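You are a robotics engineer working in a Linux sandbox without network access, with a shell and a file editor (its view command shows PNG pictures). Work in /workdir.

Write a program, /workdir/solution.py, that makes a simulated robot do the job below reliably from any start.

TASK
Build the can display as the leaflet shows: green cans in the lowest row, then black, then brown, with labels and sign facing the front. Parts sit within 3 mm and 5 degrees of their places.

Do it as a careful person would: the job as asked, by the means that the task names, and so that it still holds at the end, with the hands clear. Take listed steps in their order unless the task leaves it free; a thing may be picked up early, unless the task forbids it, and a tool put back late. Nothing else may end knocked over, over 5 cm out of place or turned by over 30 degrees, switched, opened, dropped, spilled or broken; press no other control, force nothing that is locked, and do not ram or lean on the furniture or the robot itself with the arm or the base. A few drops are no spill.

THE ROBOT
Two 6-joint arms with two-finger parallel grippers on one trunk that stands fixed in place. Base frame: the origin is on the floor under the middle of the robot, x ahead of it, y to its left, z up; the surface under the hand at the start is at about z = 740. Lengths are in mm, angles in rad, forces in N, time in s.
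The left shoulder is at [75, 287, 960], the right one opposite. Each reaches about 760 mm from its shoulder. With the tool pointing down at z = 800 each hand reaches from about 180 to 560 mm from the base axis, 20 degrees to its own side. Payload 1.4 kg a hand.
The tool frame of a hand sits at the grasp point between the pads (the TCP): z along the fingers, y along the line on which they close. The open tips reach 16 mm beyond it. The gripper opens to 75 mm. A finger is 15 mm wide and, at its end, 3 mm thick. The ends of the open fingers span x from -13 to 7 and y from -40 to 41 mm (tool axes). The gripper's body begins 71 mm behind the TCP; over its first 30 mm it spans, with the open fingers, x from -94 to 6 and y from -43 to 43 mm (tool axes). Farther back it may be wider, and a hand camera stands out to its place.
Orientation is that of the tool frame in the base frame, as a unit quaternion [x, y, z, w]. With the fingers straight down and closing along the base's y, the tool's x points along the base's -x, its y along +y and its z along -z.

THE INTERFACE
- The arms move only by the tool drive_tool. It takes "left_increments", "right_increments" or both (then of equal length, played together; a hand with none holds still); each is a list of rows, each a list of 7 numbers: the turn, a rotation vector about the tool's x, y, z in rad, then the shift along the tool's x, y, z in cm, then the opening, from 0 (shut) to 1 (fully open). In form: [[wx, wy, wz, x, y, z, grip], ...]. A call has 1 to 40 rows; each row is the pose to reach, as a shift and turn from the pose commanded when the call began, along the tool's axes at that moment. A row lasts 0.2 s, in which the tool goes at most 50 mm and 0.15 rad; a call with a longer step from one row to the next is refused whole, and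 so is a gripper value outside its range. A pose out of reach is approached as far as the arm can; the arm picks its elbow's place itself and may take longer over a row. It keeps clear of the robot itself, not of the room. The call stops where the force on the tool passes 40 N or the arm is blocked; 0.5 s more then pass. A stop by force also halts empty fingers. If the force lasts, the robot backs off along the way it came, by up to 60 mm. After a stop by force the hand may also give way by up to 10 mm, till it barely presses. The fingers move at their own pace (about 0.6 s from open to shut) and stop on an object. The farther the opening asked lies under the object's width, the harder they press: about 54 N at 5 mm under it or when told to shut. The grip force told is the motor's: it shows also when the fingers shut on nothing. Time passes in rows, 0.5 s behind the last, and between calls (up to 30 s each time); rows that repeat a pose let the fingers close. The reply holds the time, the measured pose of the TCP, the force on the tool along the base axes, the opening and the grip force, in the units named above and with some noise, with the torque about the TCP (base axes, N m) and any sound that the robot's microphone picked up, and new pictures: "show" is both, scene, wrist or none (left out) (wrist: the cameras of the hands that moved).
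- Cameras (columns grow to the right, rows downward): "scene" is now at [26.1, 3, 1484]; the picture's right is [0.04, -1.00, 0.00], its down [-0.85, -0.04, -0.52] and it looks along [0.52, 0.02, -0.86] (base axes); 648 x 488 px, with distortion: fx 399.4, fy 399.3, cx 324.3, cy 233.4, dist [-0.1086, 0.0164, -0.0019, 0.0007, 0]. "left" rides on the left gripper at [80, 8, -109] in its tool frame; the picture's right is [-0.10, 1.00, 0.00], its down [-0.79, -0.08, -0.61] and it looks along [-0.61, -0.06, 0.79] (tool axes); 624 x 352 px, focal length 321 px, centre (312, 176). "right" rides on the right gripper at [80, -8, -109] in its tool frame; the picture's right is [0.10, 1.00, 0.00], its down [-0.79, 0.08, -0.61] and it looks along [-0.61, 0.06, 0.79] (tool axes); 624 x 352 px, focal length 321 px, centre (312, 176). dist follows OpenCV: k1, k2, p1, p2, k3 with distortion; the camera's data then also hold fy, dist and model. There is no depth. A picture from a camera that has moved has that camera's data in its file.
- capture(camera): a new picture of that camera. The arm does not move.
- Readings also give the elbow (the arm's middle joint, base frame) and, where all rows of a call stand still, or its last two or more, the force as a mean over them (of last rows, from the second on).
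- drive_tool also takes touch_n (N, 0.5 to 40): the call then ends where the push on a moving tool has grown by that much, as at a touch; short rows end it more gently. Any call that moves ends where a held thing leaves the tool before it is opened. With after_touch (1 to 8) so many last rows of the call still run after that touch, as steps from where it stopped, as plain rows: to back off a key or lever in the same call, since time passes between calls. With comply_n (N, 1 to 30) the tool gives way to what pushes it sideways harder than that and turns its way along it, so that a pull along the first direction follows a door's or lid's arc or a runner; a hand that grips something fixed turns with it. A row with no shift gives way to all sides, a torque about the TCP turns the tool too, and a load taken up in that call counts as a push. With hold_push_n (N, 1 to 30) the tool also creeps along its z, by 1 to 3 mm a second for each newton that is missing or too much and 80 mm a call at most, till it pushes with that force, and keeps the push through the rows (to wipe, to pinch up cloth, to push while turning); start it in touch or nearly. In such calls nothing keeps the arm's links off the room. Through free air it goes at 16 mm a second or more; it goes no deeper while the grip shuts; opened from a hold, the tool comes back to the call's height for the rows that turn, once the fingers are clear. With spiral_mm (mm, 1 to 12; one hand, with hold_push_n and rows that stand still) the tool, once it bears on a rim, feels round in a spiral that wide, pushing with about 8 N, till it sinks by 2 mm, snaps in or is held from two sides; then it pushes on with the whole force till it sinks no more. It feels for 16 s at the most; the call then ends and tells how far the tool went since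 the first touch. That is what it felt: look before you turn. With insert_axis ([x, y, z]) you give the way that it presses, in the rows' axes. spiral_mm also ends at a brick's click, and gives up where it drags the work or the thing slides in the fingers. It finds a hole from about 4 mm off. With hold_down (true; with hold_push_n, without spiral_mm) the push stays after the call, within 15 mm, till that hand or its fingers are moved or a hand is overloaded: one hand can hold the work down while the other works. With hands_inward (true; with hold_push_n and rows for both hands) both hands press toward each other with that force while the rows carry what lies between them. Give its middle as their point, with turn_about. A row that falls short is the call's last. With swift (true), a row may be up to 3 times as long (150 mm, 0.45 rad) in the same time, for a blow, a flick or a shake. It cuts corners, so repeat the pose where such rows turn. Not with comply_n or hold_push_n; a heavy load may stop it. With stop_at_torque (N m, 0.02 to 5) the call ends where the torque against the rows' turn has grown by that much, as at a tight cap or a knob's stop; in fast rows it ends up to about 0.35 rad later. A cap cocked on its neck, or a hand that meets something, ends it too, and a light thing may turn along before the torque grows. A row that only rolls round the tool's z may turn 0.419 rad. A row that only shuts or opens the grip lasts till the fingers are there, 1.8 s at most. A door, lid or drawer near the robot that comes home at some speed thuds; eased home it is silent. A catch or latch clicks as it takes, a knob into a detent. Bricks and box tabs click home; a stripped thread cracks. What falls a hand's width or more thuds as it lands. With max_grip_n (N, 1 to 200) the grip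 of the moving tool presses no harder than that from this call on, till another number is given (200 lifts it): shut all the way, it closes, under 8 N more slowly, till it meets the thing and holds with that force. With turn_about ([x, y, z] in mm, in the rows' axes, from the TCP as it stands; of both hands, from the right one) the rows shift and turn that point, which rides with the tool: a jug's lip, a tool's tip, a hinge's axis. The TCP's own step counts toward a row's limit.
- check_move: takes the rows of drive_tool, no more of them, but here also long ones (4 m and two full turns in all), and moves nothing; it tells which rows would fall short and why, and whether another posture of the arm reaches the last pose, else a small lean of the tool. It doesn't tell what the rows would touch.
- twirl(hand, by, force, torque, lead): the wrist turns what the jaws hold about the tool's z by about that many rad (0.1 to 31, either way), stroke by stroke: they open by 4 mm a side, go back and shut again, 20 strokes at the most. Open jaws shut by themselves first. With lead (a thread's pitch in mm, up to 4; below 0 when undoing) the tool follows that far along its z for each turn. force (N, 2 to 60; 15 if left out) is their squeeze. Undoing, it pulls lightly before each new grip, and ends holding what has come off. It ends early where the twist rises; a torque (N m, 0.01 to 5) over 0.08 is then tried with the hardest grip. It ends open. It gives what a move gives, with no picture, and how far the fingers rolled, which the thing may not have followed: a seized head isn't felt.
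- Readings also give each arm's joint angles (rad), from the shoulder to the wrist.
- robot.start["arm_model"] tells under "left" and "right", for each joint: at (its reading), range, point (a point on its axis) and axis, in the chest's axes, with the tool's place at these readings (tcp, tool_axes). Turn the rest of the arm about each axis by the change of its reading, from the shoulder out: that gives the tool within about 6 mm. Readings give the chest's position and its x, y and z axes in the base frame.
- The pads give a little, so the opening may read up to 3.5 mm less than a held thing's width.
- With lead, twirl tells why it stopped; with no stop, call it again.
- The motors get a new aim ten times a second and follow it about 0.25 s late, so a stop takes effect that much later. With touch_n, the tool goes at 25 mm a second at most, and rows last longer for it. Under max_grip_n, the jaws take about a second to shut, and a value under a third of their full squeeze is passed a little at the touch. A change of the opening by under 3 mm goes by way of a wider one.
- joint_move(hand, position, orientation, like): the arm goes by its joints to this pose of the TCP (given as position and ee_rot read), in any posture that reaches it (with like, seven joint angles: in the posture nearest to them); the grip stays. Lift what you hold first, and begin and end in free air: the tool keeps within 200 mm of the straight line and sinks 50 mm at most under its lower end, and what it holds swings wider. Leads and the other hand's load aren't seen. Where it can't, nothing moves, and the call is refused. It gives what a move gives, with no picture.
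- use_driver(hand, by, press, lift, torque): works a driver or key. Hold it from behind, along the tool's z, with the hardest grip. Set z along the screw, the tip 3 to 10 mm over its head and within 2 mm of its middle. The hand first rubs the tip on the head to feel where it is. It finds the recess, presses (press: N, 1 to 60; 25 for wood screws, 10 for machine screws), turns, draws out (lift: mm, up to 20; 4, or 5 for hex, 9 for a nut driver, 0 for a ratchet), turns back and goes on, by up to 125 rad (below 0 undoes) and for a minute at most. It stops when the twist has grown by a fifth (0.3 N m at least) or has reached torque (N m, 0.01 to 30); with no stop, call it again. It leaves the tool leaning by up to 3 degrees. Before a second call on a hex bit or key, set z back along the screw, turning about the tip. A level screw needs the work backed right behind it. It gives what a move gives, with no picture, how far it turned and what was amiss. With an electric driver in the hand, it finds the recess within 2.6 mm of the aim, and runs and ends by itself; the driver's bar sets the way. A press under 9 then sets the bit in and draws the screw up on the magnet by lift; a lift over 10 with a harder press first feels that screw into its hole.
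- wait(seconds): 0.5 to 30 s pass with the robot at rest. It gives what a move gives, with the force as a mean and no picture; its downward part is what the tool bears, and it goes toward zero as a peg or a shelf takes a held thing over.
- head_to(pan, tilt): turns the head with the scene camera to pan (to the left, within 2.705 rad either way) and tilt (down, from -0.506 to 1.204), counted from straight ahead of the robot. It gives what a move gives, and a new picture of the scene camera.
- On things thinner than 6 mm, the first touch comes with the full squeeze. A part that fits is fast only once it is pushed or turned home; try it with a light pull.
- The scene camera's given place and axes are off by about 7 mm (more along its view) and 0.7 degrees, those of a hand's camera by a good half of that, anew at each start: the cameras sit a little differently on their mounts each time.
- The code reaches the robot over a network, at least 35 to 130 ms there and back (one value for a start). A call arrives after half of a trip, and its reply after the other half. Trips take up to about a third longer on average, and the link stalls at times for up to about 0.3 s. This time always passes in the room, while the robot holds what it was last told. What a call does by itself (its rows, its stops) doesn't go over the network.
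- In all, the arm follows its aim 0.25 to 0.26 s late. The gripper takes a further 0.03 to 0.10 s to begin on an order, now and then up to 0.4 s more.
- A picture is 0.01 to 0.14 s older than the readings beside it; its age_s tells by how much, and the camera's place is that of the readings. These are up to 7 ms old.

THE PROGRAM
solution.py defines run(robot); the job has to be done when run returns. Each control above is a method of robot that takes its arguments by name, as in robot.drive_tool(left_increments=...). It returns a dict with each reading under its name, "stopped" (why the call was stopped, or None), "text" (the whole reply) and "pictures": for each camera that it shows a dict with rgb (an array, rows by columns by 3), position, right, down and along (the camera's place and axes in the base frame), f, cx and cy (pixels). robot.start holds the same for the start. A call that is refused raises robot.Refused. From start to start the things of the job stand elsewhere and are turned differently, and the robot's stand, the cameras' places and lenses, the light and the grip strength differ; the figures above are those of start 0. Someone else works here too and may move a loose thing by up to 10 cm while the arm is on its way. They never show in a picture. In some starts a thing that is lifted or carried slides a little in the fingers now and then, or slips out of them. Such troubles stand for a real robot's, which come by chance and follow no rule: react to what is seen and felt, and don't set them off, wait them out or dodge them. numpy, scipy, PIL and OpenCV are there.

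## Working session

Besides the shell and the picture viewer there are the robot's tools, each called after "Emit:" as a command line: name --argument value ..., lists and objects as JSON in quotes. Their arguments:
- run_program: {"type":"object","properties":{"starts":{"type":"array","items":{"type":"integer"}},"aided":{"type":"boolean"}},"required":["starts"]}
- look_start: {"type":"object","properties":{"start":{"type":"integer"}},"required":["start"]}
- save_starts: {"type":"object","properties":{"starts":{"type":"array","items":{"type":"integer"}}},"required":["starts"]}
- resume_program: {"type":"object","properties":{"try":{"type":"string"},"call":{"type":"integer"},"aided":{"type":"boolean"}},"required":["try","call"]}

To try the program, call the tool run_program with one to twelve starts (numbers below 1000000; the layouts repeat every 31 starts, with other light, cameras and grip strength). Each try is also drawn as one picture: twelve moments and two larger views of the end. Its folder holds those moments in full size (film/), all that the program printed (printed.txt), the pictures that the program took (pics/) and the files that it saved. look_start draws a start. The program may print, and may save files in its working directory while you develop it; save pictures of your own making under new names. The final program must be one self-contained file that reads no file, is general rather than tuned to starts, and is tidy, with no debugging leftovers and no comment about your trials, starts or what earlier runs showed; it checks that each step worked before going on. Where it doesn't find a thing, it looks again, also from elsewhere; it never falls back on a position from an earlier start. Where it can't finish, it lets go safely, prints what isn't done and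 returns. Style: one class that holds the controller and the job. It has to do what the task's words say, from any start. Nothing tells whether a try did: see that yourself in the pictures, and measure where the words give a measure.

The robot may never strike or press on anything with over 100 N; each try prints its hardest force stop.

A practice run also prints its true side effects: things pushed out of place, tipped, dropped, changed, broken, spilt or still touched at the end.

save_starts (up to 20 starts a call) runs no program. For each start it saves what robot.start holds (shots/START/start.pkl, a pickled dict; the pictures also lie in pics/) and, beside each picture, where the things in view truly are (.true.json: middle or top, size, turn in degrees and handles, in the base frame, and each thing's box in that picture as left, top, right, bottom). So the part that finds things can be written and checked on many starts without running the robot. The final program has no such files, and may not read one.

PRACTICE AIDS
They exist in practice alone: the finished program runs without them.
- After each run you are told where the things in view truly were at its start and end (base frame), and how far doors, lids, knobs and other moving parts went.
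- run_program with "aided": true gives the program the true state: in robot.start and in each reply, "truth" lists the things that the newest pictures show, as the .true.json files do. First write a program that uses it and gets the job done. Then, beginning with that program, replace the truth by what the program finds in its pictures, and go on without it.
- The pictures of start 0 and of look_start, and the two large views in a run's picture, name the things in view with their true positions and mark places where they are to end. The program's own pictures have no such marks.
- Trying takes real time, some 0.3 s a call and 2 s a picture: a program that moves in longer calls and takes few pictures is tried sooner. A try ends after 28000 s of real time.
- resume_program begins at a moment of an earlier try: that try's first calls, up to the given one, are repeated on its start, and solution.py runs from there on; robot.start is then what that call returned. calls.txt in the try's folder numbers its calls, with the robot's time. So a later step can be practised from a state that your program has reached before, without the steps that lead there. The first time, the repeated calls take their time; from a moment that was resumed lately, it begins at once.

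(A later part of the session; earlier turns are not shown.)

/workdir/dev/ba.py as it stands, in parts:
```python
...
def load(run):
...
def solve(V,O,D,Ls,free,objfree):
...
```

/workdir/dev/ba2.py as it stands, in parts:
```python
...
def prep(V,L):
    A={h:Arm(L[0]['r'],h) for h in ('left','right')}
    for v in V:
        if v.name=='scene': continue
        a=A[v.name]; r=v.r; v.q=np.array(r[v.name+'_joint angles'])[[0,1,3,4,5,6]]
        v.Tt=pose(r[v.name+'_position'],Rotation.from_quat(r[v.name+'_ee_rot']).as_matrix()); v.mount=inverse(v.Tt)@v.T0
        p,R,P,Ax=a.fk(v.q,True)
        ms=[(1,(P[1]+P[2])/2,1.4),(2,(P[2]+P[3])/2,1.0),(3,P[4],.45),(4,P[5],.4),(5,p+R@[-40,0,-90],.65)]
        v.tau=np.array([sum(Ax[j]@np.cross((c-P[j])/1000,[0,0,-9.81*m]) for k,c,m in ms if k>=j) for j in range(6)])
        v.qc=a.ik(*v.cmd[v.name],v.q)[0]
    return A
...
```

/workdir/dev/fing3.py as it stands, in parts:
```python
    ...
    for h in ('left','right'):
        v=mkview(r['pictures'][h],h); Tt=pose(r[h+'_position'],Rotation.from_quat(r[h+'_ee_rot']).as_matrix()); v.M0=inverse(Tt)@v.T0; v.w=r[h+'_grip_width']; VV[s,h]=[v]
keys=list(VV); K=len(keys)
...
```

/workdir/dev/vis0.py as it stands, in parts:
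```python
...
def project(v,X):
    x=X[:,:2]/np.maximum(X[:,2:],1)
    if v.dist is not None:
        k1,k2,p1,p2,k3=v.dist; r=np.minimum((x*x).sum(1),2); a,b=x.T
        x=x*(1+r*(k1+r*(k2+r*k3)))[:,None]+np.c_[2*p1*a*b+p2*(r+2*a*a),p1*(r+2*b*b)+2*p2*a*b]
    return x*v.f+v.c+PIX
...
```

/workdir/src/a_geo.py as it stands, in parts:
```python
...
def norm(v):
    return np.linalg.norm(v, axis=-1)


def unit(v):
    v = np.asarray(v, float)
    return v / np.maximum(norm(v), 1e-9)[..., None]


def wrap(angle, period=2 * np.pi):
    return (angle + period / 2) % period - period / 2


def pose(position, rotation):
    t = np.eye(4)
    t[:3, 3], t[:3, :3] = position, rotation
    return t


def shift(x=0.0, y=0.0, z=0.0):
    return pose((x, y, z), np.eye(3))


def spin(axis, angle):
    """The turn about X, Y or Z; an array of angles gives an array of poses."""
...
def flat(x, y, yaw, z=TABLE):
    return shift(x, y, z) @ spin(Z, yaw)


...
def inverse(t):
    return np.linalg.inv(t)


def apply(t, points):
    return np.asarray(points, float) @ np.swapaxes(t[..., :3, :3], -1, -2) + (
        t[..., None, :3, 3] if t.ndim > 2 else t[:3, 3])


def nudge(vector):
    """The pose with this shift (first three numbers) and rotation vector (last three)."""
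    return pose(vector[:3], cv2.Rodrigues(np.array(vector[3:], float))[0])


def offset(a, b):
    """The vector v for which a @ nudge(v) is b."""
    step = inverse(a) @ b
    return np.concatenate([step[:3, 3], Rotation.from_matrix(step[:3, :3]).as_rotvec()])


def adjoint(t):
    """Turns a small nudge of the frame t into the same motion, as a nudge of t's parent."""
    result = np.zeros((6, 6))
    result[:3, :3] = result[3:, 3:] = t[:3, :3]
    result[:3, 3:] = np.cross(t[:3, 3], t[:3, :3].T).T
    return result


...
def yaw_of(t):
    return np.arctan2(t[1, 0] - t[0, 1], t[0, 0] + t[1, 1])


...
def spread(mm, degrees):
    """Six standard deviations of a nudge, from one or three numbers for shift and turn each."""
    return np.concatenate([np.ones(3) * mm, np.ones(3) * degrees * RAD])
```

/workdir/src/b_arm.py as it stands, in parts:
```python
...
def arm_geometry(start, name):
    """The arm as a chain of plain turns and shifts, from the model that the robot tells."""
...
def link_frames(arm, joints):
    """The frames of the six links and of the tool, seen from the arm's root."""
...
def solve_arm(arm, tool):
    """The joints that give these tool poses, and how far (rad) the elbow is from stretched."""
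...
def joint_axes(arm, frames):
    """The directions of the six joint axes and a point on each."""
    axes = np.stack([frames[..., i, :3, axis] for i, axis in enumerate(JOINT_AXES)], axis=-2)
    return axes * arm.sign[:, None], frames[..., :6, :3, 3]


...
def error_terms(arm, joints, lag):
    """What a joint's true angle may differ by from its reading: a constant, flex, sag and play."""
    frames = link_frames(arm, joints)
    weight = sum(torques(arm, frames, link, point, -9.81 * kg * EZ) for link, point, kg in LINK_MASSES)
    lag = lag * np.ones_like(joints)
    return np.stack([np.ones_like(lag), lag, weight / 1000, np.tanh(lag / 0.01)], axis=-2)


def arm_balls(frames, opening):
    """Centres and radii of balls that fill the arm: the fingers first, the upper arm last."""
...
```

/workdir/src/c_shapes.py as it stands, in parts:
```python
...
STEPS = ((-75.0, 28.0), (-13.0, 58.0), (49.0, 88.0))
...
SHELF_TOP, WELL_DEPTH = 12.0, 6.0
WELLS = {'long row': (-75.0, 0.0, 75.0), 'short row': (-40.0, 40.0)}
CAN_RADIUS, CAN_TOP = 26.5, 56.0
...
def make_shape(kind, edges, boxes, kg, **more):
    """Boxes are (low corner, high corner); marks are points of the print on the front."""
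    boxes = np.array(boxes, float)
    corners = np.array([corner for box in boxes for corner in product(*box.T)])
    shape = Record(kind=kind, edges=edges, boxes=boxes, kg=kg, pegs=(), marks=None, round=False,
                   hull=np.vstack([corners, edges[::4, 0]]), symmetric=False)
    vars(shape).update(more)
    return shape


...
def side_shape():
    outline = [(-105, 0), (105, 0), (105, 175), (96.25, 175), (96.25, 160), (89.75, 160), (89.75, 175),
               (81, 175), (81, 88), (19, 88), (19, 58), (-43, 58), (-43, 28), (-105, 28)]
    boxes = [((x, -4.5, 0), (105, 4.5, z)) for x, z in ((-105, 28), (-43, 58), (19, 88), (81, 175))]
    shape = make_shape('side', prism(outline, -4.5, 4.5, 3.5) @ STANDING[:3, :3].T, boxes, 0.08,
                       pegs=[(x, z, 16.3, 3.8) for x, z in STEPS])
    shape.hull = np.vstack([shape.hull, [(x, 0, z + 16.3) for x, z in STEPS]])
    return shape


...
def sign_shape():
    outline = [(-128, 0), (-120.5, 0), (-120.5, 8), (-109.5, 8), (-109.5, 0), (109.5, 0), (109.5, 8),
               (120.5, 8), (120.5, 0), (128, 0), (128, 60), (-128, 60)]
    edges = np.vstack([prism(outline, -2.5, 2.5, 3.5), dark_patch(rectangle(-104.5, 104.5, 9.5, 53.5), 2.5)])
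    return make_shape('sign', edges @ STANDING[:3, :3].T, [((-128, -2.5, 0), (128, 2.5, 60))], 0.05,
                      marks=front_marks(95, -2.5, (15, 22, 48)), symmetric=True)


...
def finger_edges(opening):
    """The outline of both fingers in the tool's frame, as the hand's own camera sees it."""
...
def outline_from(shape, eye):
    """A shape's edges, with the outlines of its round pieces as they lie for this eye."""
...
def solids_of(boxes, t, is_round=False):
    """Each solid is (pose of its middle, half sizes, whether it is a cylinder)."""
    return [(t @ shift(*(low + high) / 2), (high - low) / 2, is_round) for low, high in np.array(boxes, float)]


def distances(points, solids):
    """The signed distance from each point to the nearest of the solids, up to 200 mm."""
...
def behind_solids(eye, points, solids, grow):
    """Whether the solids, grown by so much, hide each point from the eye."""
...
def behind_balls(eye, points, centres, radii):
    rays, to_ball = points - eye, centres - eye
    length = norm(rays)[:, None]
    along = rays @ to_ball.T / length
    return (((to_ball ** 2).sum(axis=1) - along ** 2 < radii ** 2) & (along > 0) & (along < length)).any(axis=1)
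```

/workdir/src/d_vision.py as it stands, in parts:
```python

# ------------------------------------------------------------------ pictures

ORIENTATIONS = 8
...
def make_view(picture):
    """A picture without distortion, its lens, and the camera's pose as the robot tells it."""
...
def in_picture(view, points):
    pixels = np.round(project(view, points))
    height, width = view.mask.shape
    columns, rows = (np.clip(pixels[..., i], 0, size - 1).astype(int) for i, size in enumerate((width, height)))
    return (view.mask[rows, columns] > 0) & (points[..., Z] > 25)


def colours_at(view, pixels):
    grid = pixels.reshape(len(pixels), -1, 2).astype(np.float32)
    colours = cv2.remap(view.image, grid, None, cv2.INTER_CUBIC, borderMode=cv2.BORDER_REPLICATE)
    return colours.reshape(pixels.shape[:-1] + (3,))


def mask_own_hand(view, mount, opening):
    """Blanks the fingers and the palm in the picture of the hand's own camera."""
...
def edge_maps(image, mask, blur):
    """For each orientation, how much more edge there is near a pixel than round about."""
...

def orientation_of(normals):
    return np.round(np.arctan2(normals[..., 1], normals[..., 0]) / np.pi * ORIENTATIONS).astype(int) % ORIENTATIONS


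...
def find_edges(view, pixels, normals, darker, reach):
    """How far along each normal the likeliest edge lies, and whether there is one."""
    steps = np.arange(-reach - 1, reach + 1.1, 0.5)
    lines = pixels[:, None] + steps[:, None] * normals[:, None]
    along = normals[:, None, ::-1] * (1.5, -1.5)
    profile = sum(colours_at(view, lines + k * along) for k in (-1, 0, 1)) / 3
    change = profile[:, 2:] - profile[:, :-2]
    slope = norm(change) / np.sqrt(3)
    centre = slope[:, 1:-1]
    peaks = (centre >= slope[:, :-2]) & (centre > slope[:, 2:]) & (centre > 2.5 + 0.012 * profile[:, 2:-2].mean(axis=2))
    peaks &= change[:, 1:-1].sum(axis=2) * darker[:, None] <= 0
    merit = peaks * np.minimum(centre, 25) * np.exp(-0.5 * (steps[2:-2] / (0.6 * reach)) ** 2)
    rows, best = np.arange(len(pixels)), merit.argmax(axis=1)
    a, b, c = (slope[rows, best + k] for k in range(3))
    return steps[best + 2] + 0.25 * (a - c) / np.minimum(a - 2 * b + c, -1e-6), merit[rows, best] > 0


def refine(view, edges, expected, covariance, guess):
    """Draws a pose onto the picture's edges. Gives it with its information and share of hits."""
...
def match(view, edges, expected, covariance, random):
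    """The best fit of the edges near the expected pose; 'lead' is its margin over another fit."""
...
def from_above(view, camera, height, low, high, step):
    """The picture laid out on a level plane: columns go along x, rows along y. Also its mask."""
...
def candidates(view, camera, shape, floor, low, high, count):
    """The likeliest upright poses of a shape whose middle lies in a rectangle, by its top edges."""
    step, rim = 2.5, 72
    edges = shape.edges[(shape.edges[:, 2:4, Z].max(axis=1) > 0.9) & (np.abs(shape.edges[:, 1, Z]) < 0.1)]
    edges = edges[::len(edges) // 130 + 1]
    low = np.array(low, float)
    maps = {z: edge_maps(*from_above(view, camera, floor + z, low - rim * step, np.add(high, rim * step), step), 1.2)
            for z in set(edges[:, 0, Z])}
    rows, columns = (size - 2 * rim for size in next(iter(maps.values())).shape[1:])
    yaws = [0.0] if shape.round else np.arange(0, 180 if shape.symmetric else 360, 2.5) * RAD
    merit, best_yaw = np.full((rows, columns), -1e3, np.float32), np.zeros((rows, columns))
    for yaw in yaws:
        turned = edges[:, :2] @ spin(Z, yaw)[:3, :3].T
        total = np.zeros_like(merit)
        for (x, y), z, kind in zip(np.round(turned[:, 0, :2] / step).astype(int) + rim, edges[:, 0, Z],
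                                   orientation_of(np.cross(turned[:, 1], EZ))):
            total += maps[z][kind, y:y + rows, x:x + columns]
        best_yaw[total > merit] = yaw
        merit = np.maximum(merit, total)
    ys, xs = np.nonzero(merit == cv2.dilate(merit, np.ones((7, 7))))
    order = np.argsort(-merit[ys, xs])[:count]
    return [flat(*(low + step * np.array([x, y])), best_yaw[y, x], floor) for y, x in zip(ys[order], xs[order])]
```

```bash
cd /workdir; cat > src/e_est.py <<'E'


# ------------------------------------------------------------------ the robot at work

STOCK = {'base': 1, 'long row': 2, 'short row': 1, 'side': 2, 'sign': 1, 'can': 8}
REST_FLOOR = TABLE + 8
FREE = 1e4
# Per arm: the place of its root; zero, flex, sag and play of its joints; its camera's mount; the remainder.
ARM_DOUBT = np.array([spread(18, 1.0), [0.03, 0.03, 0.04, 0.08, 0.06, 0.06], [0.15] * 3 + [0.4] * 3,
                      [0.002] * 3 + [0.02] * 3, [0.003] * 6, spread((3, 3, 4.5), 0.3), spread(0.7, 0.17)])
ROOT, ERRORS, MOUNT, SLACK = 0, slice(1, 5), 5, 6


class DisplayBuilder:
    """Keeps a picture of the world, moves the arms in it and builds the display."""

    def __init__(self, robot):
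        self.robot = robot
        self.random = np.random.default_rng(0)
        self.state, self.covariance = np.zeros(0), np.zeros((0, 0))
        self.head = Record(name='scene', slot=self.allot(spread((6, 6, 9), 0.6)))
        self.left, self.right = self.hands = [self.make_hand(name) for name in ('left', 'right')]
        self.parts = []
        self.rest = []
        self.room = solids_of([((150, -900, 0), (1000, 900, TABLE + 180))], shift())
        self.take_readings(robot.start)

    def make_hand(self, name):
        start = self.robot.start
        arm = arm_geometry(start, name)
        joints = np.array(start[name + '_joint angles'])[JOINTS]
        return Record(name=name, arm=arm, slot=self.allot(ARM_DOUBT.ravel()), joints=joints, aim=joints,
                      command=shift(*arm.root) @ link_frames(arm, joints)[6], mount=None, grip=FULL_OPENING,
                      way=np.zeros(6, int), lags=FRICTION_LAG.copy(), side=1 if name == 'left' else -1)

    # ---- what is believed about arms, cameras and parts

    def allot(self, doubt):
        first = len(self.state)
        self.state = np.concatenate([self.state, np.zeros(len(doubt))])
        self.covariance = np.pad(self.covariance, (0, len(doubt)))
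        self.covariance[first:, first:] = np.diag(np.square(doubt))
        return np.arange(first, len(self.state))

    def errors(self, hand):
        return self.state[hand.slot].reshape(-1, 6)

    def true_joints(self, hand):
        terms = error_terms(hand.arm, hand.joints, hand.joints - hand.aim)
        return hand.joints + (terms * self.errors(hand)[ERRORS]).sum(axis=0)

    def root(self, hand):
        return shift(*hand.arm.root) @ nudge(self.errors(hand)[ROOT])

    def links(self, hand, joints):
        frames = self.root(hand) @ link_frames(hand.arm, joints)
        frames[..., 6, :, :] = frames[..., 6, :, :] @ nudge(self.errors(hand)[SLACK])
        return frames

    def frame(self, thing):
        """The true pose of a hand, a view or a part, and its nudge per change of the state."""
        rates = np.zeros((6, len(self.state)))
        if thing is None:
            return shift(), rates
        if hasattr(thing, 'arm'):
            frames = self.links(thing, self.true_joints(thing))
            tool = frames[6]
            axes, pivots = joint_axes(thing.arm, frames)
            twists = np.c_[np.cross(axes, tool[:3, 3] - pivots) @ tool[:3, :3], axes @ tool[:3, :3]].T
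            terms = error_terms(thing.arm, thing.joints, thing.joints - thing.aim)
            rates[:, thing.slot] = np.hstack([adjoint(inverse(tool) @ self.root(thing)),
                                              *(twists * term for term in terms), np.zeros((6, 6)), np.eye(6)])
            return tool, rates
        local = thing.pose @ nudge(self.state[thing.slot])
        outer, rates = self.frame(thing.parent)
        rates = adjoint(inverse(local)) @ rates
        rates[:, thing.slot] += np.eye(6)
        return outer @ local, rates

    def where(self, thing):
        return self.frame(thing)[0]

    def relation(self, viewer, thing):
        """The pose of a thing as seen from another, and its nudge per change of the state."""
        (a, a_rates), (b, b_rates) = self.frame(viewer), self.frame(thing)
        seen = inverse(a) @ b
        return seen, b_rates - adjoint(inverse(seen)) @ a_rates

    def doubt(self, viewer, thing):
        rates = self.relation(viewer, thing)[1]
        return rates @ self.covariance @ rates.T

    def fuse(self, viewer, thing, seen, information):
        """Takes in a measured pose of a thing: one iterated Kalman update."""
        total = np.zeros(len(self.state))
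        for _ in range(3):
            expected, rates = self.relation(viewer, thing)
            cross = self.covariance @ rates.T
            gain = cross @ np.linalg.solve(np.eye(6) + information @ rates @ cross, information)
            step = gain @ (offset(expected, seen) + rates @ total) - total
            self.state, total = self.state + step, total + step
        self.covariance = self.covariance - gain @ cross.T
        self.covariance = (self.covariance + self.covariance.T) / 2
        for part in self.parts:
            part.pose = part.pose @ nudge(self.state[part.slot])
            self.state[part.slot] = 0

    def pin(self, viewer, thing, seen, doubt):
        self.fuse(viewer, thing, seen, np.diag(1 / np.square(doubt)))

    def loosen(self, part, doubt):
        self.covariance[part.slot, part.slot] += np.square(doubt)

    def restate(self, slot, rates):
        """Lets these numbers of the state stand for this mix of the old ones."""
        self.covariance[slot] = rates @ self.covariance
        self.covariance[:, slot] = self.covariance @ rates.T

    def attach(self, part, parent):
        """Makes a part ride with a hand or another part, or with nothing."""
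        part.pose, rates = self.relation(parent, part)
        part.parent = parent
        self.restate(part.slot, rates)

    def put(self, part, parent, t, doubt):
        """Forgets where a part was and takes it to be at t."""
        part.parent, part.pose = parent, t
        self.restate(part.slot, np.zeros((6, len(self.state))))
        self.loosen(part, doubt)

    def turn_belief(self, part, angle):
        """Turns what is believed of a part about its own upright axis."""
        part.pose = part.pose @ spin(Z, angle)
        self.restate(part.slot, adjoint(spin(Z, -angle)) @ np.eye(len(self.state))[part.slot])

    def take_readings(self, reply):
        for hand in self.hands:
            joints = np.array(reply[hand.name + '_joint angles'])[JOINTS]
            if reply.get('stopped'):
                hand.command = shift(*hand.arm.root) @ link_frames(hand.arm, joints)[6]
                hand.aim = joints
            kept, slack = np.exp(-norm(joints - hand.joints) / 0.6), hand.slot[-6:]
            self.state[slack] *= kept
            self.restate(slack, kept * np.eye(len(self.state))[slack])
            self.covariance[slack, slack] += (1 - kept ** 2) * ARM_DOUBT[SLACK] ** 2
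            hand.joints, hand.opening = joints, reply[hand.name + '_grip_width']

    def of_kind(self, *kinds):
        return [part for part in self.parts if part.shape.kind in kinds]

    def solids(self, parts):
        return [solid for part in parts for solid in solids_of(part.shape.boxes, self.where(part), part.shape.round)]

    def balls(self, hand):
        return arm_balls(self.links(hand, self.true_joints(hand)), hand.opening)

    # ---- seeing

    def picture(self, camera):
        """A new view from the head or a hand."""
        view = make_view(self.robot.capture(camera=camera.name)['pictures'][camera.name])
        if camera is self.head:
            view.parent, view.pose, view.slot = None, view.told, camera.slot
            return view
        first = camera.mount is None
        if first:
            camera.mount = inverse(shift(*camera.arm.root) @ link_frames(camera.arm, camera.joints)[6]) @ view.told
        view.parent, view.pose, view.slot = camera, camera.mount, camera.slot.reshape(-1, 6)[MOUNT]
        if camera.opening > FULL_OPENING - 3 and np.trace(self.doubt(camera, view)[:3, :3]) > 0.5:
            self.match_fingers(view, camera)
        mask_own_hand(view, self.relation(camera, view)[0], camera.opening)
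        view.maps.clear()
        return view

    def match_fingers(self, view, hand):
        """Finds how the camera really sits on the hand, from the fingers in its picture."""
        expected = self.relation(view, hand)[0]
        edges = finger_edges(hand.opening)
        edges = edges[project(view, apply(expected, edges[:, 0]))[:, 1] < 255]
        fit = match(view, edges, expected, self.doubt(view, hand), self.random)
        if fit.share > 0.5 and fit.lead > 0.05:
            self.take_fit(view, hand, fit)

    def take_fit(self, view, thing, fit):
        floor = np.diag(spread(0.1 + norm(fit.pose[:3, 3]) / 1500, 0.1) ** 2)
        self.fuse(view, thing, fit.seen, fit.information @ inverse(np.eye(6) + floor @ fit.information))

    def unhidden(self, view, camera, points, part=None):
        """Which points of the room this view shows. The part that they lie on hides none of them."""
        shown = in_picture(view, apply(inverse(camera), points))
        if shown.any():
            eye, rest = camera[:3, 3], points[shown]
            if not hasattr(view, 'solids'):
                view.solids = [(other, self.solids([other])) for other in self.parts if not other.lost]
                view.balls = [self.balls(hand) for hand in self.hands if hand is not view.parent]
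            solids = self.rest + [solid for other, own in view.solids if other is not part for solid in own]
            hidden = behind_solids(eye, rest, solids, -0.3)
            for centres, radii in view.balls:
                hidden |= behind_balls(eye, rest, centres, radii + 5)
            shown[shown] = ~hidden
        return shown

    def visible_edges(self, view, camera, shape, t, part=None):
        eye = apply(inverse(t), camera[:3, 3])
        edges = outline_from(shape, eye)
        rays = unit(eye - edges[:, 0])
        facing = np.einsum('nkj,nj->nk', edges[:, 2:4], rays).max(axis=1) > 0.08
        edges = edges[facing & (np.abs((edges[:, 1] * rays).sum(axis=1)) < 0.95)]
        edges = edges[self.unhidden(view, camera, apply(t, edges[:, 0]), part)]
        if shape.round:
            return edges
        return edges[~behind_solids(eye, edges[:, 0], solids_of(shape.boxes[:3] if shape.pegs else shape.boxes, shift()), -0.6)]

    def fit_part(self, view, part):
        """The fit of a part in a view, or None if too little of it is in sight."""
        camera, t = self.where(view), self.where(part)
        edges = self.visible_edges(view, camera, part.shape, t, part)
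        if len(edges) < 25:
            return None
        doubt = self.doubt(view, part) + np.diag(spread(0.3, 0.1) ** 2)
        fit = match(view, edges, inverse(camera) @ t, doubt, self.random)
        moved = norm(project(view, apply(fit.pose, edges[:, 0])) - project(view, apply(inverse(camera) @ t, edges[:, 0])))
        if moved.mean() > 6:
            edges = self.visible_edges(view, t @ inverse(fit.pose), part.shape, t, part)
            if len(edges) < 25:
                return None
            again = refine(view, edges, inverse(camera) @ t, doubt, fit.pose)
            vars(fit).update(vars(again))
        fit.count = len(edges)
        fit.good = fit.share > 0.5 and fit.lead > 0.06 and fit.surprise < 30
        return fit

    def look(self, camera):
        """Takes a picture and brings every part in it up to date. Gives the view."""
        view = self.picture(camera)
        eye = self.where(view)
        waiting = [(len(self.visible_edges(view, eye, part.shape, self.where(part), part)), i)
                   for i, part in enumerate(self.parts) if not part.lost]
        waiting = [self.parts[i] for count, i in sorted(waiting, reverse=True) if count >= 25]
        view.seen, view.missed = [], []
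        for _ in range(2):
            before, view.missed = len(view.seen), []
            for part in waiting:
                fit = self.fit_part(view, part)
                if fit and fit.good:
                    self.take_fit(view, part, fit)
                    view.seen.append(part.number)
                elif fit and fit.share < 0.4:
                    view.missed.append(part.number)
            waiting = [part for part in waiting if part.number not in view.seen]
            if len(view.seen) == before:
                break
        for number in view.seen:
            self.read_print(view, self.parts[number])
        return view

    def read_print(self, view, part):
        pass

    def search(self, view, shape, floor, low, high, most, part=None):
        """Fits of a shape, upright on this floor, in places that no other part takes. The best come first."""
        camera = self.where(view)
        taken = self.solids([other for other in self.parts if other is not part and not other.lost])
        doubt = np.diag(spread((3, 3, 5), (0.5, 0.5, 2)) ** 2)
        fits = []
        for t in candidates(view, camera, shape, floor, low, high, 6 + 2 * most):
            edges = self.visible_edges(view, camera, shape, t, part)
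            if len(edges) >= (30 if shape.round else 60) and np.mean(distances(apply(t, shape.hull), taken) < 0) < 0.1:
                fits.append(match(view, edges, inverse(camera) @ t, doubt, self.random))
                fits[-1].place = t
        return sorted((fit for fit in fits if fit.share > 0.45), key=lambda fit: -fit.share)

    def discover(self, view):
        """Adds the parts that this view shows and that were not known yet."""
        for kind, count in STOCK.items():
            shape, wanted = SHAPES[kind], count - len(self.of_kind(kind))
            floor = REST_FLOOR if kind in ('side', 'sign') else TABLE
            for fit in self.search(view, shape, floor, (180, -620), (800, 620), wanted) if wanted else []:
                overlap = np.mean(distances(apply(fit.place, shape.hull), self.solids(self.parts)) < 2)
                if len(self.of_kind(kind)) < count and overlap < 0.1:
                    part = Record(number=len(self.parts), shape=shape, parent=None, pose=fit.place, lost=False,
                                  slot=self.allot(self.standing_doubt(shape, 30, 5)), place=None, front=0.0,
                                  tones=[], label=np.zeros(360), share=fit.share)
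                    self.parts.append(part)
                    self.take_fit(view, part, fit)
        vars(view).pop('solids', None)

    @staticmethod
    def standing_doubt(shape, mm, degrees):
        lean = {'side': (1.5, 0.1), 'sign': (3.0, 0.1)}.get(shape.kind, (0.03, 0.03))
        return spread((mm, mm, 0.2), (*lean, degrees))
E
cat > dev/h.py <<'E'
import glob,pickle,sys,time,cv2,numpy as np
exec(''.join(open(f).read() for f in sorted(glob.glob('/workdir/src/*.py'))))
np.set_printoptions(precision=2,suppress=True,linewidth=200)
NAMES={'display base':'base','stepped side':'side','three-well shelf':'long row','two-well shelf':'short row','header sign':'sign'}
def truth_parts(T):
    return [(NAMES.get(t['name'],'can'),flat(*t['centre'][:2],t['yaw']*RAD,t['foot_top_z'][0]),t['name']) for t in T if t['name'] in NAMES or 'slim' in t['name']]
def compare(b,T):
    o=[]
    for p in b.parts:
        w=b.where(p); c=[t for k,t,n in truth_parts(T) if k==p.shape.kind]
        t=min(c,key=lambda t:norm(t[:3,3]-w[:3,3])); o.append('%s%d(%.0f,%.0f,%.0f)'%(p.shape.kind[:2],p.number,*(w-t)[:2,3],0 if p.shape.round else wrap(yaw_of(w)-yaw_of(t),np.pi)/RAD))
    return ' '.join(o)
def draw(b,v,s=1.5,parts=None):
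    im=cv2.resize(np.clip(v.image*np.where(v.mask,1,.6)[...,None],0,255).astype(np.uint8)[:,:,::-1],None,fx=s,fy=s,interpolation=cv2.INTER_CUBIC); C=b.where(v); vars(v).pop('solids',None)
    for p in b.parts if parts is None else parts:
        if p.lost: continue
        t=b.where(p); e=b.visible_edges(v,C,p.shape,t,p); col=(0,255,0) if p.number in getattr(v,'seen',[]) else (0,0,255) if p.number in getattr(v,'missed',[]) else (255,0,255)
        for u in project(v,apply(inverse(C)@t,e[:,0])): cv2.circle(im,tuple(np.round(((u+.5)*s-.5)*16).astype(int)),11,col,-1,cv2.LINE_AA,4)
    return im[::-1,::-1].copy() if v.parent is not None else im
def montage(ims,cols,out='/workdir/dev/a.png'):
    H=max(i.shape[0] for i in ims);W=max(i.shape[1] for i in ims); ims=[cv2.copyMakeBorder(i,0,H-i.shape[0],0,W-i.shape[1],0) for i in ims]
    while len(ims)%cols: ims.append(ims[0]*0)
    cv2.imwrite(out,np.vstack([np.hstack(ims[i:i+cols]) for i in range(0,len(ims),cols)]))
E
cat > dev/r1.py <<'E'
exec(open('/workdir/dev/h.py').read())
class Fake:
    def capture(s,camera): return s.r
ALL=pickle.load(open('dev/layouts.pkl','rb')); ims=[]
for run in sys.argv[1:]:
    L=pickle.load(open(f'runs/{run}/log.pkl','rb')); R=Fake(); R.start=L[0]['r']; b=DisplayBuilder(R); T=ALL[int(run.split('start')[1])%31]
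    of=b.fit_part; FL=[]
    def fp(v,p):
        f=of(v,p)
        if f: FL.append('%s%d:%s%.2f/%.2f/%.0f'%(p.shape.kind[:2],p.number,'' if f.good else '*',f.share,f.lead,f.surprise))
        return f
    b.fit_part=fp
    for e in L[1:]:
        if not e['r'].get('pictures'): 
            b.take_readings(e['r'])
            continue
        for h in b.hands:
            h.command=pose(*e['cmd'][h.name]); h.aim=solve_arm(h.arm,shift(*-h.arm.root)@h.command)[0]
        R.r=e['r']; t0=time.time(); cam={'scene':b.head,'left':b.left,'right':b.right}[e['h']]; FL.clear()
        v=b.look(cam); t1=time.time()
        if len(b.parts)<15: b.discover(v); print(run,len(b.parts),'%.1fs'%(time.time()-t1),[round(p.share,2).item() for p in b.parts],'\n',compare(b,T))
        if len(sys.argv)==2: print(e['h'],'%.2fs'%(t1-t0),*FL); ims.append(draw(b,v,1))
        elif e['kind']=='head': ims.append(draw(b,v,.9))
    print('END',compare(b,T))
    for h in b.hands: print(b.errors(h)[0]*[1,1,1,57,57,57],b.errors(h)[1]*1e3,b.errors(h)[5]*[1,1,1,57,57,57])
montage(ims[:12],3 if len(sys.argv)==2 else 3)
E
python dev/r1.py 011_start0
```

```text
011_start0 12 3.5s [0.9, 0.9, 0.88, 0.8, 0.93, 0.83, 0.82, 0.8, 0.79, 0.77, 0.73, 0.71] 
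 ba0(-3,-13,-1) lo1(-1,-11,-1) lo2(-1,-13,-0) sh3(-2,-15,-0) ca4(-5,-17,0) ca5(-4,-18,0) ca6(-4,-16,0) ca7(-4,-18,0) ca8(-2,-18,0) ca9(-3,-17,0) ca10(-6,-16,0) ca11(-2,-15,0)
scene 0.02s
011_start0 13 1.4s [0.9, 0.9, 0.88, 0.8, 0.93, 0.83, 0.82, 0.8, 0.79, 0.77, 0.73, 0.71, 0.69] 
 ba0(-3,-14,-1) lo1(-1,-10,-1) lo2(-1,-12,-0) sh3(-2,-14,-0) ca4(-6,-18,0) ca5(-5,-18,0) ca6(-5,-16,0) ca7(-5,-18,0) ca8(-3,-19,0) ca9(-3,-17,0) ca10(-6,-16,0) ca11(-2,-15,0) si12(-187,4,-90)
left 0.42s ba0:0.91/0.17/1 lo2:0.93/1.00/7 sh3:0.92/1.00/2 lo1:0.96/1.00/1 ca11:0.76/1.00/1 ca4:0.70/1.00/3 ca6:0.64/1.00/0
011_start0 13 1.1s [0.9, 0.9, 0.88, 0.8, 0.93, 0.83, 0.82, 0.8, 0.79, 0.77, 0.73, 0.71, 0.69] 
 ba0(-1,-12,-1) lo1(2,-8,-1) lo2(2,-10,-0) sh3(1,-12,-1) ca4(-3,-16,0) ca5(-2,-16,0) ca6(-2,-14,0) ca7(-2,-16,0) ca8(0,-17,0) ca9(0,-15,0) ca10(-3,-14,0) ca11(1,-13,0) si12(-184,6,-89)
left 0.15s ba0:0.84/1.00/2 si12:*0.33/1.00/5 lo2:0.86/1.00/16 sh3:0.91/1.00/9 lo1:0.95/1.00/2 ca11:0.52/1.00/3 ca4:0.52/1.00/1 ca6:*0.48/1.00/2 ca5:0.72/1.00/0 si12:*0.39/1.00/4 ca6:*0.48/1.00/1
011_start0 13 1.1s [0.9, 0.9, 0.88, 0.8, 0.93, 0.83, 0.82, 0.8, 0.79, 0.77, 0.73, 0.71, 0.69] 
 ba0(0,-7,0) lo1(-1,-5,-0) lo2(-1,-5,0) sh3(-2,-6,0) ca4(4,-13,0) ca5(5,-13,0) ca6(4,-11,0) ca7(5,-11,0) ca8(7,-10,0) ca9(5,-10,0) ca10(2,-9,0) ca11(5,-7,0) si12(-180,7,-89)
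left 0.14s lo2:0.93/0.26/13 lo1:0.95/1.00/3 sh3:0.92/1.00/4 ba0:0.89/1.00/5
011_start0 15 1.0s [0.9, 0.9, 0.88, 0.8, 0.93, 0.83, 0.82, 0.8, 0.79, 0.77, 0.73, 0.71, 0.69, 0.63, 0.58] 
 ba0(2,-5,0) lo1(-2,-5,0) lo2(-2,-4,1) sh3(-2,-3,1) ca4(8,-13,0) ca5(10,-11,0) ca6(7,-10,0) ca7(9,-10,0) ca8(11,-7,0) ca9(9,-9,0) ca10(6,-6,0) ca11(7,-4,0) si12(-176,7,-88) si13(154,-114,-66) si14(232,-82,-59)
left 0.27s si12:*0.29/1.00/2 ba0:0.88/0.11/15 sh3:0.92/1.00/2 ca11:0.69/1.00/2 ca10:0.54/1.00/0 lo2:0.98/1.00/1 ca7:0.82/1.00/9 si12:*0.01/1.00/0
right 0.57s ba0:0.78/0.19/1 lo1:0.85/1.00/1 si13:*0.29/0.05/2 si14:*0.20/1.00/0 si12:0.57/1.00/2 ca9:0.61/1.00/3 ca6:0.92/1.00/3 sh3:0.83/1.00/4 ca8:0.62/1.00/1 ca10:0.86/1.00/2 ca7:0.60/1.00/0 si13:*0.28/1.00/2 si14:*0.20/1.00/0
right 0.29s ba0:0.68/1.00/5 si13:*0.27/0.02/1 lo1:*0.24/1.00/1 si14:*0.11/1.00/0 ca9:0.54/1.00/9 sh3:0.61/1.00/7 si12:0.62/1.00/3 ca8:*0.36/1.00/4 ca6:0.70/1.00/0 ca7:*0.36/1.00/0 ca10:*0.47/1.00/0 si13:*0.28/0.03/1 lo1:*0.33/1.00/7 si14:*0.13/1.00/1 ca8:*0.33/1.00/3 ca7:*0.36/1.00/0 ca10:*0.47/1.00/0
right 0.33s ba0:0.76/1.00/3 si12:*0.31/1.00/7 si13:*0.32/1.00/3 si14:*0.21/1.00/5 ca9:0.71/1.00/2 ca7:0.61/1.00/8 ca6:0.79/1.00/1 ca4:0.83/1.00/2 ca8:0.76/1.00/1 ca5:0.67/1.00/1 ca10:0.76/1.00/1 si12:*0.06/1.00/0 si13:*0.30/1.00/2 si14:*0.23/1.00/4
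right 0.29s ba0:0.76/0.30/1 sh3:0.79/1.00/1 si13:*0.41/1.00/4 si14:*0.26/1.00/1 si12:*0.06/1.00/0 lo2:0.76/1.00/1 ca10:0.82/1.00/2 si13:*0.41/1.00/3 si14:*0.28/1.00/0 si12:*0.05/1.00/0
scene 0.33s ba0:0.90/1.00/1 lo2:0.88/1.00/0 lo1:0.89/1.00/0 sh3:0.77/1.00/1 si12:*0.07/1.00/0 si14:*0.28/1.00/3 si13:*0.57/0.03/12 ca6:0.80/1.00/0 ca5:0.82/1.00/0 ca4:0.92/1.00/0 ca11:0.73/1.00/1 ca7:0.76/1.00/4 si12:*0.07/1.00/0 si14:*0.29/1.00/2 si13:*0.58/0.02/12
END ba0(1,-4,0) lo1(-2,-4,0) lo2(-3,-3,1) sh3(-3,-2,1) ca4(8,-10,0) ca5(9,-9,0) ca6(7,-8,0) ca7(8,-8,0) ca8(9,-5,0) ca9(8,-5,0) ca10(6,-4,0) ca11(6,-3,0) si12(-178,9,-88) si13(153,-113,-66) si14(232,-80,-59)
[-5.03 -6.24  9.77 -0.86  0.2   0.3 ] [-15.32   4.73  22.41 -31.89  -5.86  47.11] [-2.22 -0.78  3.89 -0.14  0.2   0.46]
[-9.75 -4.58  4.14 -0.09 -0.19  0.16] [  8.51   1.89 -14.85 -43.58  34.39 -26.12] [ 0.13 -4.12  3.77 -0.19 -0.08 -0.69]
```

```bash
cd /workdir; cat > dev/r2.py <<'E'
exec(open('/workdir/dev/h.py').read())
class Fake:
    def capture(s,camera): return s.r
ALL=pickle.load(open('dev/layouts.pkl','rb')); ims=[]
STOCK['side']=STOCK['sign']=0
for s in (0,17,28,2):
    L=pickle.load(open(f'runs/011_start{s}/log.pkl','rb')); R=Fake(); R.start=L[0]['r']; b=DisplayBuilder(R); T=truth_parts(ALL[s])
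    e=[e for e in L if e['kind']=='head'][0]; b.take_readings(e['r']); R.r=e['r']; v=b.look(b.head); b.discover(v); C=b.where(v)
    for k in ('side','sign'):
        print(s,k,[(t[:2,3],round(yaw_of(t)/RAD)) for kk,t,n in T if kk==k])
        for t in candidates(v,C,SHAPES[k],748,(180,-620),(800,620),6):
            ed=b.visible_edges(v,C,SHAPES[k],t); print('   ',t[:2,3],round(yaw_of(t)/RAD),len(ed),np.mean(distances(apply(t,SHAPES[k].hull),b.solids(b.parts))<0).round(2),match(v,ed,inverse(C)@t,np.diag(spread((3,3,5),(.5,.5,2))**2),b.random).share if len(ed)>10 else 0)
    u=project(v,apply(inverse(C),[t[:3,3] for k,t,n in T if k=='side'][1])).astype(int)
    ims.append(cv2.resize(v.image[u[1]-130:u[1]+70,u[0]-55:u[0]+55,::-1].clip(0,255).astype(np.uint8),None,fx=4,fy=4,interpolation=cv2.INTER_CUBIC))
montage(ims,4)
E
python dev/r2.py
```

```text
0 side [(array([ 424., -143.]), -1), (array([ 423., -188.]), -1)]
    [ 602.5 -530. ] 138 285 0.0 0.43800066165395773
    [180.  532.5] -107 0 0.0 0
    [ 222.5 -472.5] -98 255 0.0 0.26480387012549667
    [227.5  42.5] -98 248 0.0 0.19904799836469622
    [ 225. -210.] -98 400 0.0 0.29333687425100863
    [ 222.5 -502.5] 98 379 0.0 0.19157704890387325
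0 sign [(array([ 423., -233.]), 179)]
    [ 770. -265.] 168 407 0.0 0.35242203342134587
    [ 792.5 -270. ] 168 407 0.0 0.3997573283121139
    [ 747.5 -260. ] 168 407 0.0 0.3602620803683019
    [ 735.  -257.5] 168 407 0.0 0.35945645212163646
    [425. -80.] 165 187 0.2 0.5192560086503589
    [405. -75.] 165 187 0.14 0.43257378360395693
17 side [(array([457., -77.]), 15), (array([ 469., -120.]), 15)]
    [182.5 595. ] -107 0 0.0 0
    [772.5 -22.5] -3 293 0.0 0.6801040527471527
    [762.5 412.5] -153 261 0.0 0.5896630682974
    [ 570. -465.] 140 276 0.0 0.4951059131217289
    [ 447.5 -615. ] 178 186 0.0 0.5077211066161733
    [792.5  12.5] 180 265 0.0 0.4939133246717864
17 sign [(array([ 480., -164.]), -165)]
    [467.5  -5. ] 2 185 0.15 0.4338587177502042
    [482.5  -2.5] 2 185 0.26 0.44722975961657374
    [452.5  -5. ] 2 182 0.18 0.4256569972500411
    [505.   -2.5] 2 177 0.21 0.5262329608635014
    [767.5 -27.5] 0 187 0.0 0.4688174996681797
    [795.  -27.5] 0 187 0.0 0.5102947967547536
28 side [(array([491., -34.]), -3), (array([489., -79.]), -3)]
    [185.  572.5] -107 0 0.0 0
    [547.5  27.5] 178 259 0.34 0.5527223266009093
    [640. -40.] 178 269 0.0 0.7949382792695366
    [592.5 -85. ] 172 270 0.0 0.555800028397573
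    [527.5  30. ] 178 272 0.26 0.5297062682796847
    [ 225.  -392.5] -98 407 0.0 0.24045585595407387
28 sign [(array([ 486., -124.]), 177)]
    [ 792.5 -167.5] 172 187 0.0 0.48556866167694684
    [ 227.5 -505. ] 90 220 0.0 0.45781362948000265
    [787.5 265. ] 15 174 0.1 0.5844026390117562
    [670.    2.5] 92 218 0.23 0.41929550354613937
    [645.  127.5] 88 179 0.45 0.5326186651499824
    [ 520. -570.] 0 281 0.0 0.49510478461314833
2 side [(array([ 444., -183.]), 3), (array([ 446., -228.]), 3)]
    [180.  547.5] -107 0 0.0 0
    [ 565.  -567.5] 132 243 0.0 0.39697986462748197
    [787.5 215. ] -168 265 0.0 0.632445873271683
    [ 792.5 -240. ] 165 263 0.0 0.5021075207422525
    [ 760.  -232.5] 162 285 0.0 0.38849358021193586
    [ 722.5 -225. ] 162 284 0.0 0.3998042615291944
2 sign [(array([ 449., -273.]), -177)]
    [ 370. -115.] 10 197 0.45 0.46128976343208705
    [ 357.5 -117.5] 10 204 0.42 0.4959897723421417
    [ 787.5 -240. ] 168 187 0.0 0.5530332660577271
    [ 345. -120.] 10 203 0.38 0.3217988554966146
    [ 775.  -237.5] 168 187 0.0 0.5481182915022615
    [ 385.  -112.5] 10 184 0.49 0.38099922794321567
```

View /workdir/dev/a.png

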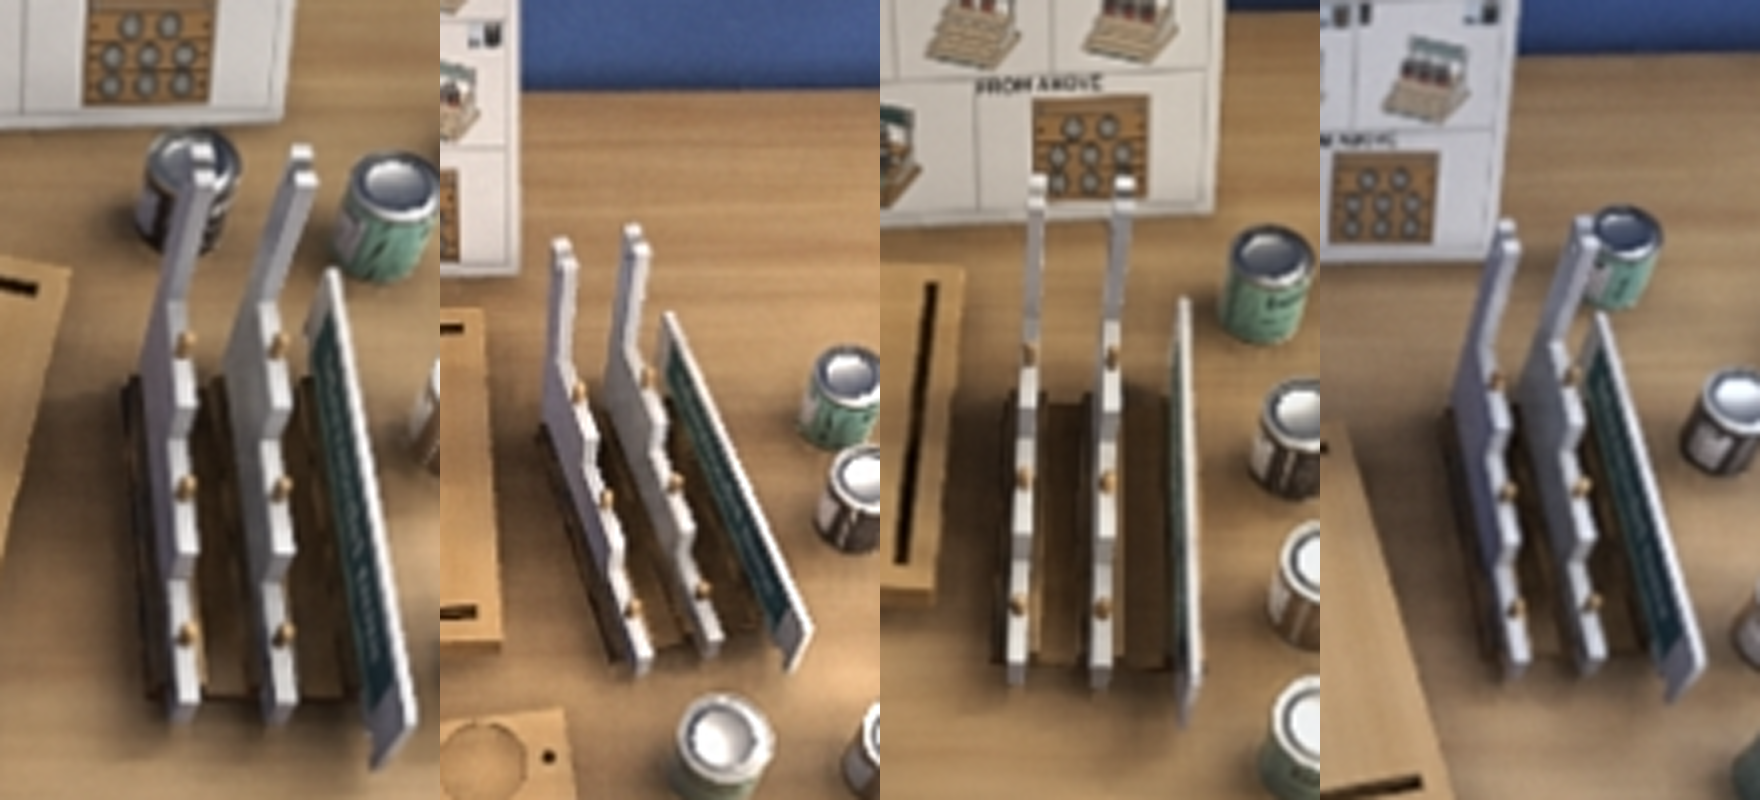

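```bash
cd /workdir; python - <<'E'
import re
def sub(f,a,b):
    s=open(f).read(); assert a in s,(f,a); open(f,'w').write(s.replace(a,b))
sub('src/d_vision.py','''    profile = sum(colours_at(view, lines + k * along) for k in (-1, 0, 1)) / 3
''','''    before, middle, after = (colours_at(view, lines + k * along) for k in (-1, 0, 1))
    profile = (before + middle + after) / 3
''')
sub('src/d_vision.py','''    peaks &= change[:, 1:-1].sum(axis=2) * darker[:, None] <= 0
''','''    peaks &= change[:, 1:-1].sum(axis=2) * darker[:, None] <= 0
    peaks &= centre > 0.5 * norm(after - before)[:, 2:-2]
''')
sub('src/d_vision.py','''def orientation_of(normals):
    return np.round(np.arctan2(normals[..., 1], normals[..., 0]) / np.pi * ORIENTATIONS).astype(int) % ORIENTATIONS
''','''def rim_maps(image, mask, blur):
    """For each direction, how much a pale face ends that way near a pixel."""
    pale = cv2.GaussianBlur(np.log(image[..., 2] + 20), (0, 0), 0.6)
    dx, dy = cv2.Sobel(pale, -1, 1, 0) / 8, cv2.Sobel(pale, -1, 0, 1) / 8
    maps = []
    for angle in np.arange(2 * ORIENTATIONS) * np.pi / ORIENTATIONS:
        c, s = np.float32(np.cos(angle)), np.float32(np.sin(angle))
        maps.append(cv2.GaussianBlur(np.tanh(-(c * dx + s * dy) / 0.2) * mask, (0, 0), blur / 2))
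    return np.array(maps)


def orientation_of(normals, count=ORIENTATIONS):
    return np.round(np.arctan2(normals[..., 1], normals[..., 0]) / np.pi * ORIENTATIONS).astype(int) % count
''')
sub('src/d_vision.py','''    maps = {z: edge_maps(*from_above(view, camera, floor + z, low - rim * step, np.add(high, rim * step), step), 1.2)
            for z in set(edges[:, 0, Z])}
''','''    make_maps = rim_maps if shape.pale else edge_maps
    maps = {z: make_maps(*from_above(view, camera, floor + z, low - rim * step, np.add(high, rim * step), step), 1.2)
            for z in set(np.round(edges[:, 0, Z]))}
''')
sub('src/d_vision.py','''        turned = edges[:, :2] @ spin(Z, yaw)[:3, :3].T
''','''        turned = edges @ spin(Z, yaw)[:3, :3].T
''')
sub('src/d_vision.py','''        for (x, y), z, kind in zip(np.round(turned[:, 0, :2] / step).astype(int) + rim, edges[:, 0, Z],
                                   orientation_of(np.cross(turned[:, 1], EZ))):
            total += maps[z][kind, y:y + rows, x:x + columns]
''','''        for (x, y), z, kind in zip(np.round(turned[:, 0, :2] / step).astype(int) + rim, np.round(edges[:, 0, Z]),
                                   orientation_of(turned[:, 2] + turned[:, 3], 2 * ORIENTATIONS)):
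            total += maps[z][kind % len(maps[z]), y:y + rows, x:x + columns]
''')
sub('src/c_shapes.py',"symmetric=False)","symmetric=False, pale=False)")
sub('src/c_shapes.py',"pegs=[(x, z, 16.3, 3.8) for x, z in STEPS])","pegs=[(x, z, 16.3, 3.8) for x, z in STEPS], pale=True)")
sub('src/c_shapes.py',"(15, 22, 48)), symmetric=True)","(15, 22, 48)), symmetric=True, pale=True)")
E
cat > dev/sub.py <<'E'
def sub(f,a,b,n=1):
    f='/workdir/src/'+f if '/' not in f else f
    s=open(f).read(); assert s.count(a)>=1,(f,a); assert n==0 or s.count(a)==n,(f,a,s.count(a)); open(f,'w').write(s.replace(a,b))
E
python dev/r2.py
```

```text
0 side [(array([ 424., -143.]), -1), (array([ 423., -188.]), -1)]
    [ 420.  -202.5] 0 407 0.0 0.7190370825981873
    [ 422.5 -157.5] 0 407 0.0 0.6625418277012882
    [ 407.5 -200. ] 0 407 0.0 0.7012216620136248
    [ 407.5 -155. ] 0 407 0.0 0.6769659193647639
    [ 435.  -202.5] 0 407 0.0 0.6544912179085389
    [ 347.5 -150. ] 170 391 0.0 0.25348065870638564
0 sign [(array([ 423., -233.]), 179)]
    [ 417.5 -247.5] 0 281 0.0 0.7306464129847785
    [ 482.5 -247.5] 0 281 0.0 0.4092833121376029
    [ 500.  -247.5] 0 281 0.0 0.45031881768732157
    [ 425.  -157.5] 175 407 0.0 0.32772389165256555
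    [ 405. -155.] 175 407 0.0 0.31066915229865744
    [ 420.  -202.5] 172 407 0.0 0.315198310722376
17 side [(array([457., -77.]), 15), (array([ 469., -120.]), 15)]
    [457.5 -70. ] 15 407 0.0 0.7360118088315991
    [ 467.5 -115. ] 15 407 0.0 0.7193612119868277
    [400. -80.] -175 391 0.0 0.29501518773725754
    [592.5 -55. ] 175 285 0.0 0.38855893729432184
    [577.5 -52.5] 175 285 0.0 0.5259233636115657
    [385.  -82.5] -175 391 0.0 0.2942432256817948
17 sign [(array([ 480., -164.]), -165)]
    [ 480.  -157.5] 15 281 0.0 0.6252082595719575
    [ 537.5 -142.5] 15 281 0.0 0.44880725805724353
    [780. 415.] 20 407 0.0 0.414261325126976
    [452.5 -72.5] 10 281 0.0 0.41604961474072844
    [465. -70.] 10 281 0.0 0.45615381019204543
    [192.5  57.5] 90 240 0.0 0.7335132822721737
28 side [(array([491., -34.]), -3), (array([489., -79.]), -3)]
    [475. -30.] 178 273 0.0 0.7927724885656575
    [430.  -27.5] 178 280 0.0 0.607117256352505
    [460. -30.] 178 274 0.0 0.7201373085711549
    [475. -75.] 172 273 0.0 0.5391284248979203
    [492.5 -32.5] 175 285 0.0 0.8018907382130251
    [415.  -27.5] 178 275 0.0 0.4923463972116475
28 sign [(array([ 486., -124.]), 177)]
    [ 495.  -122.5] 178 407 0.0 0.3576665238458374
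    [ 462.5 -120. ] 178 407 0.0 0.6562888746380214
    [ 415.  -117.5] 178 407 0.0 0.5069607707100021
    [ 540. -125.] 178 407 0.0 0.2969536008262802
    [470. -30.] 178 187 0.0 0.50102782338015
    [422.5 -27.5] 178 187 0.0 0.42210664974330153
2 side [(array([ 444., -183.]), 3), (array([ 446., -228.]), 3)]
    [ 445.  -232.5] 2 407 0.0 0.6774093789400317
    [ 442.5 -187.5] 2 407 0.0 0.6662774899678632
    [ 367.5 -182.5] 170 391 0.0 0.17869360626095548
    [225.  -27.5] 108 211 0.12 0.34190496123813147
    [ 572.5 -200. ] 160 285 0.0 0.3805708891397742
    [ 385. -185.] 172 390 0.0 0.24034734142570743
2 sign [(array([ 449., -273.]), -177)]
    [ 445.  -277.5] 2 281 0.0 0.6757752385843001
    [ 412.5 -280. ] 2 281 0.0 0.5075680861564038
    [ 497.5 -275. ] 2 281 0.0 0.549588853228322
    [ 370.  -282.5] 2 281 0.0 0.41153447628324785
    [ 440.  -187.5] 178 407 0.0 0.2993922574336993
    [770. 205.] 10 187 0.0 0.46071386831166256
```

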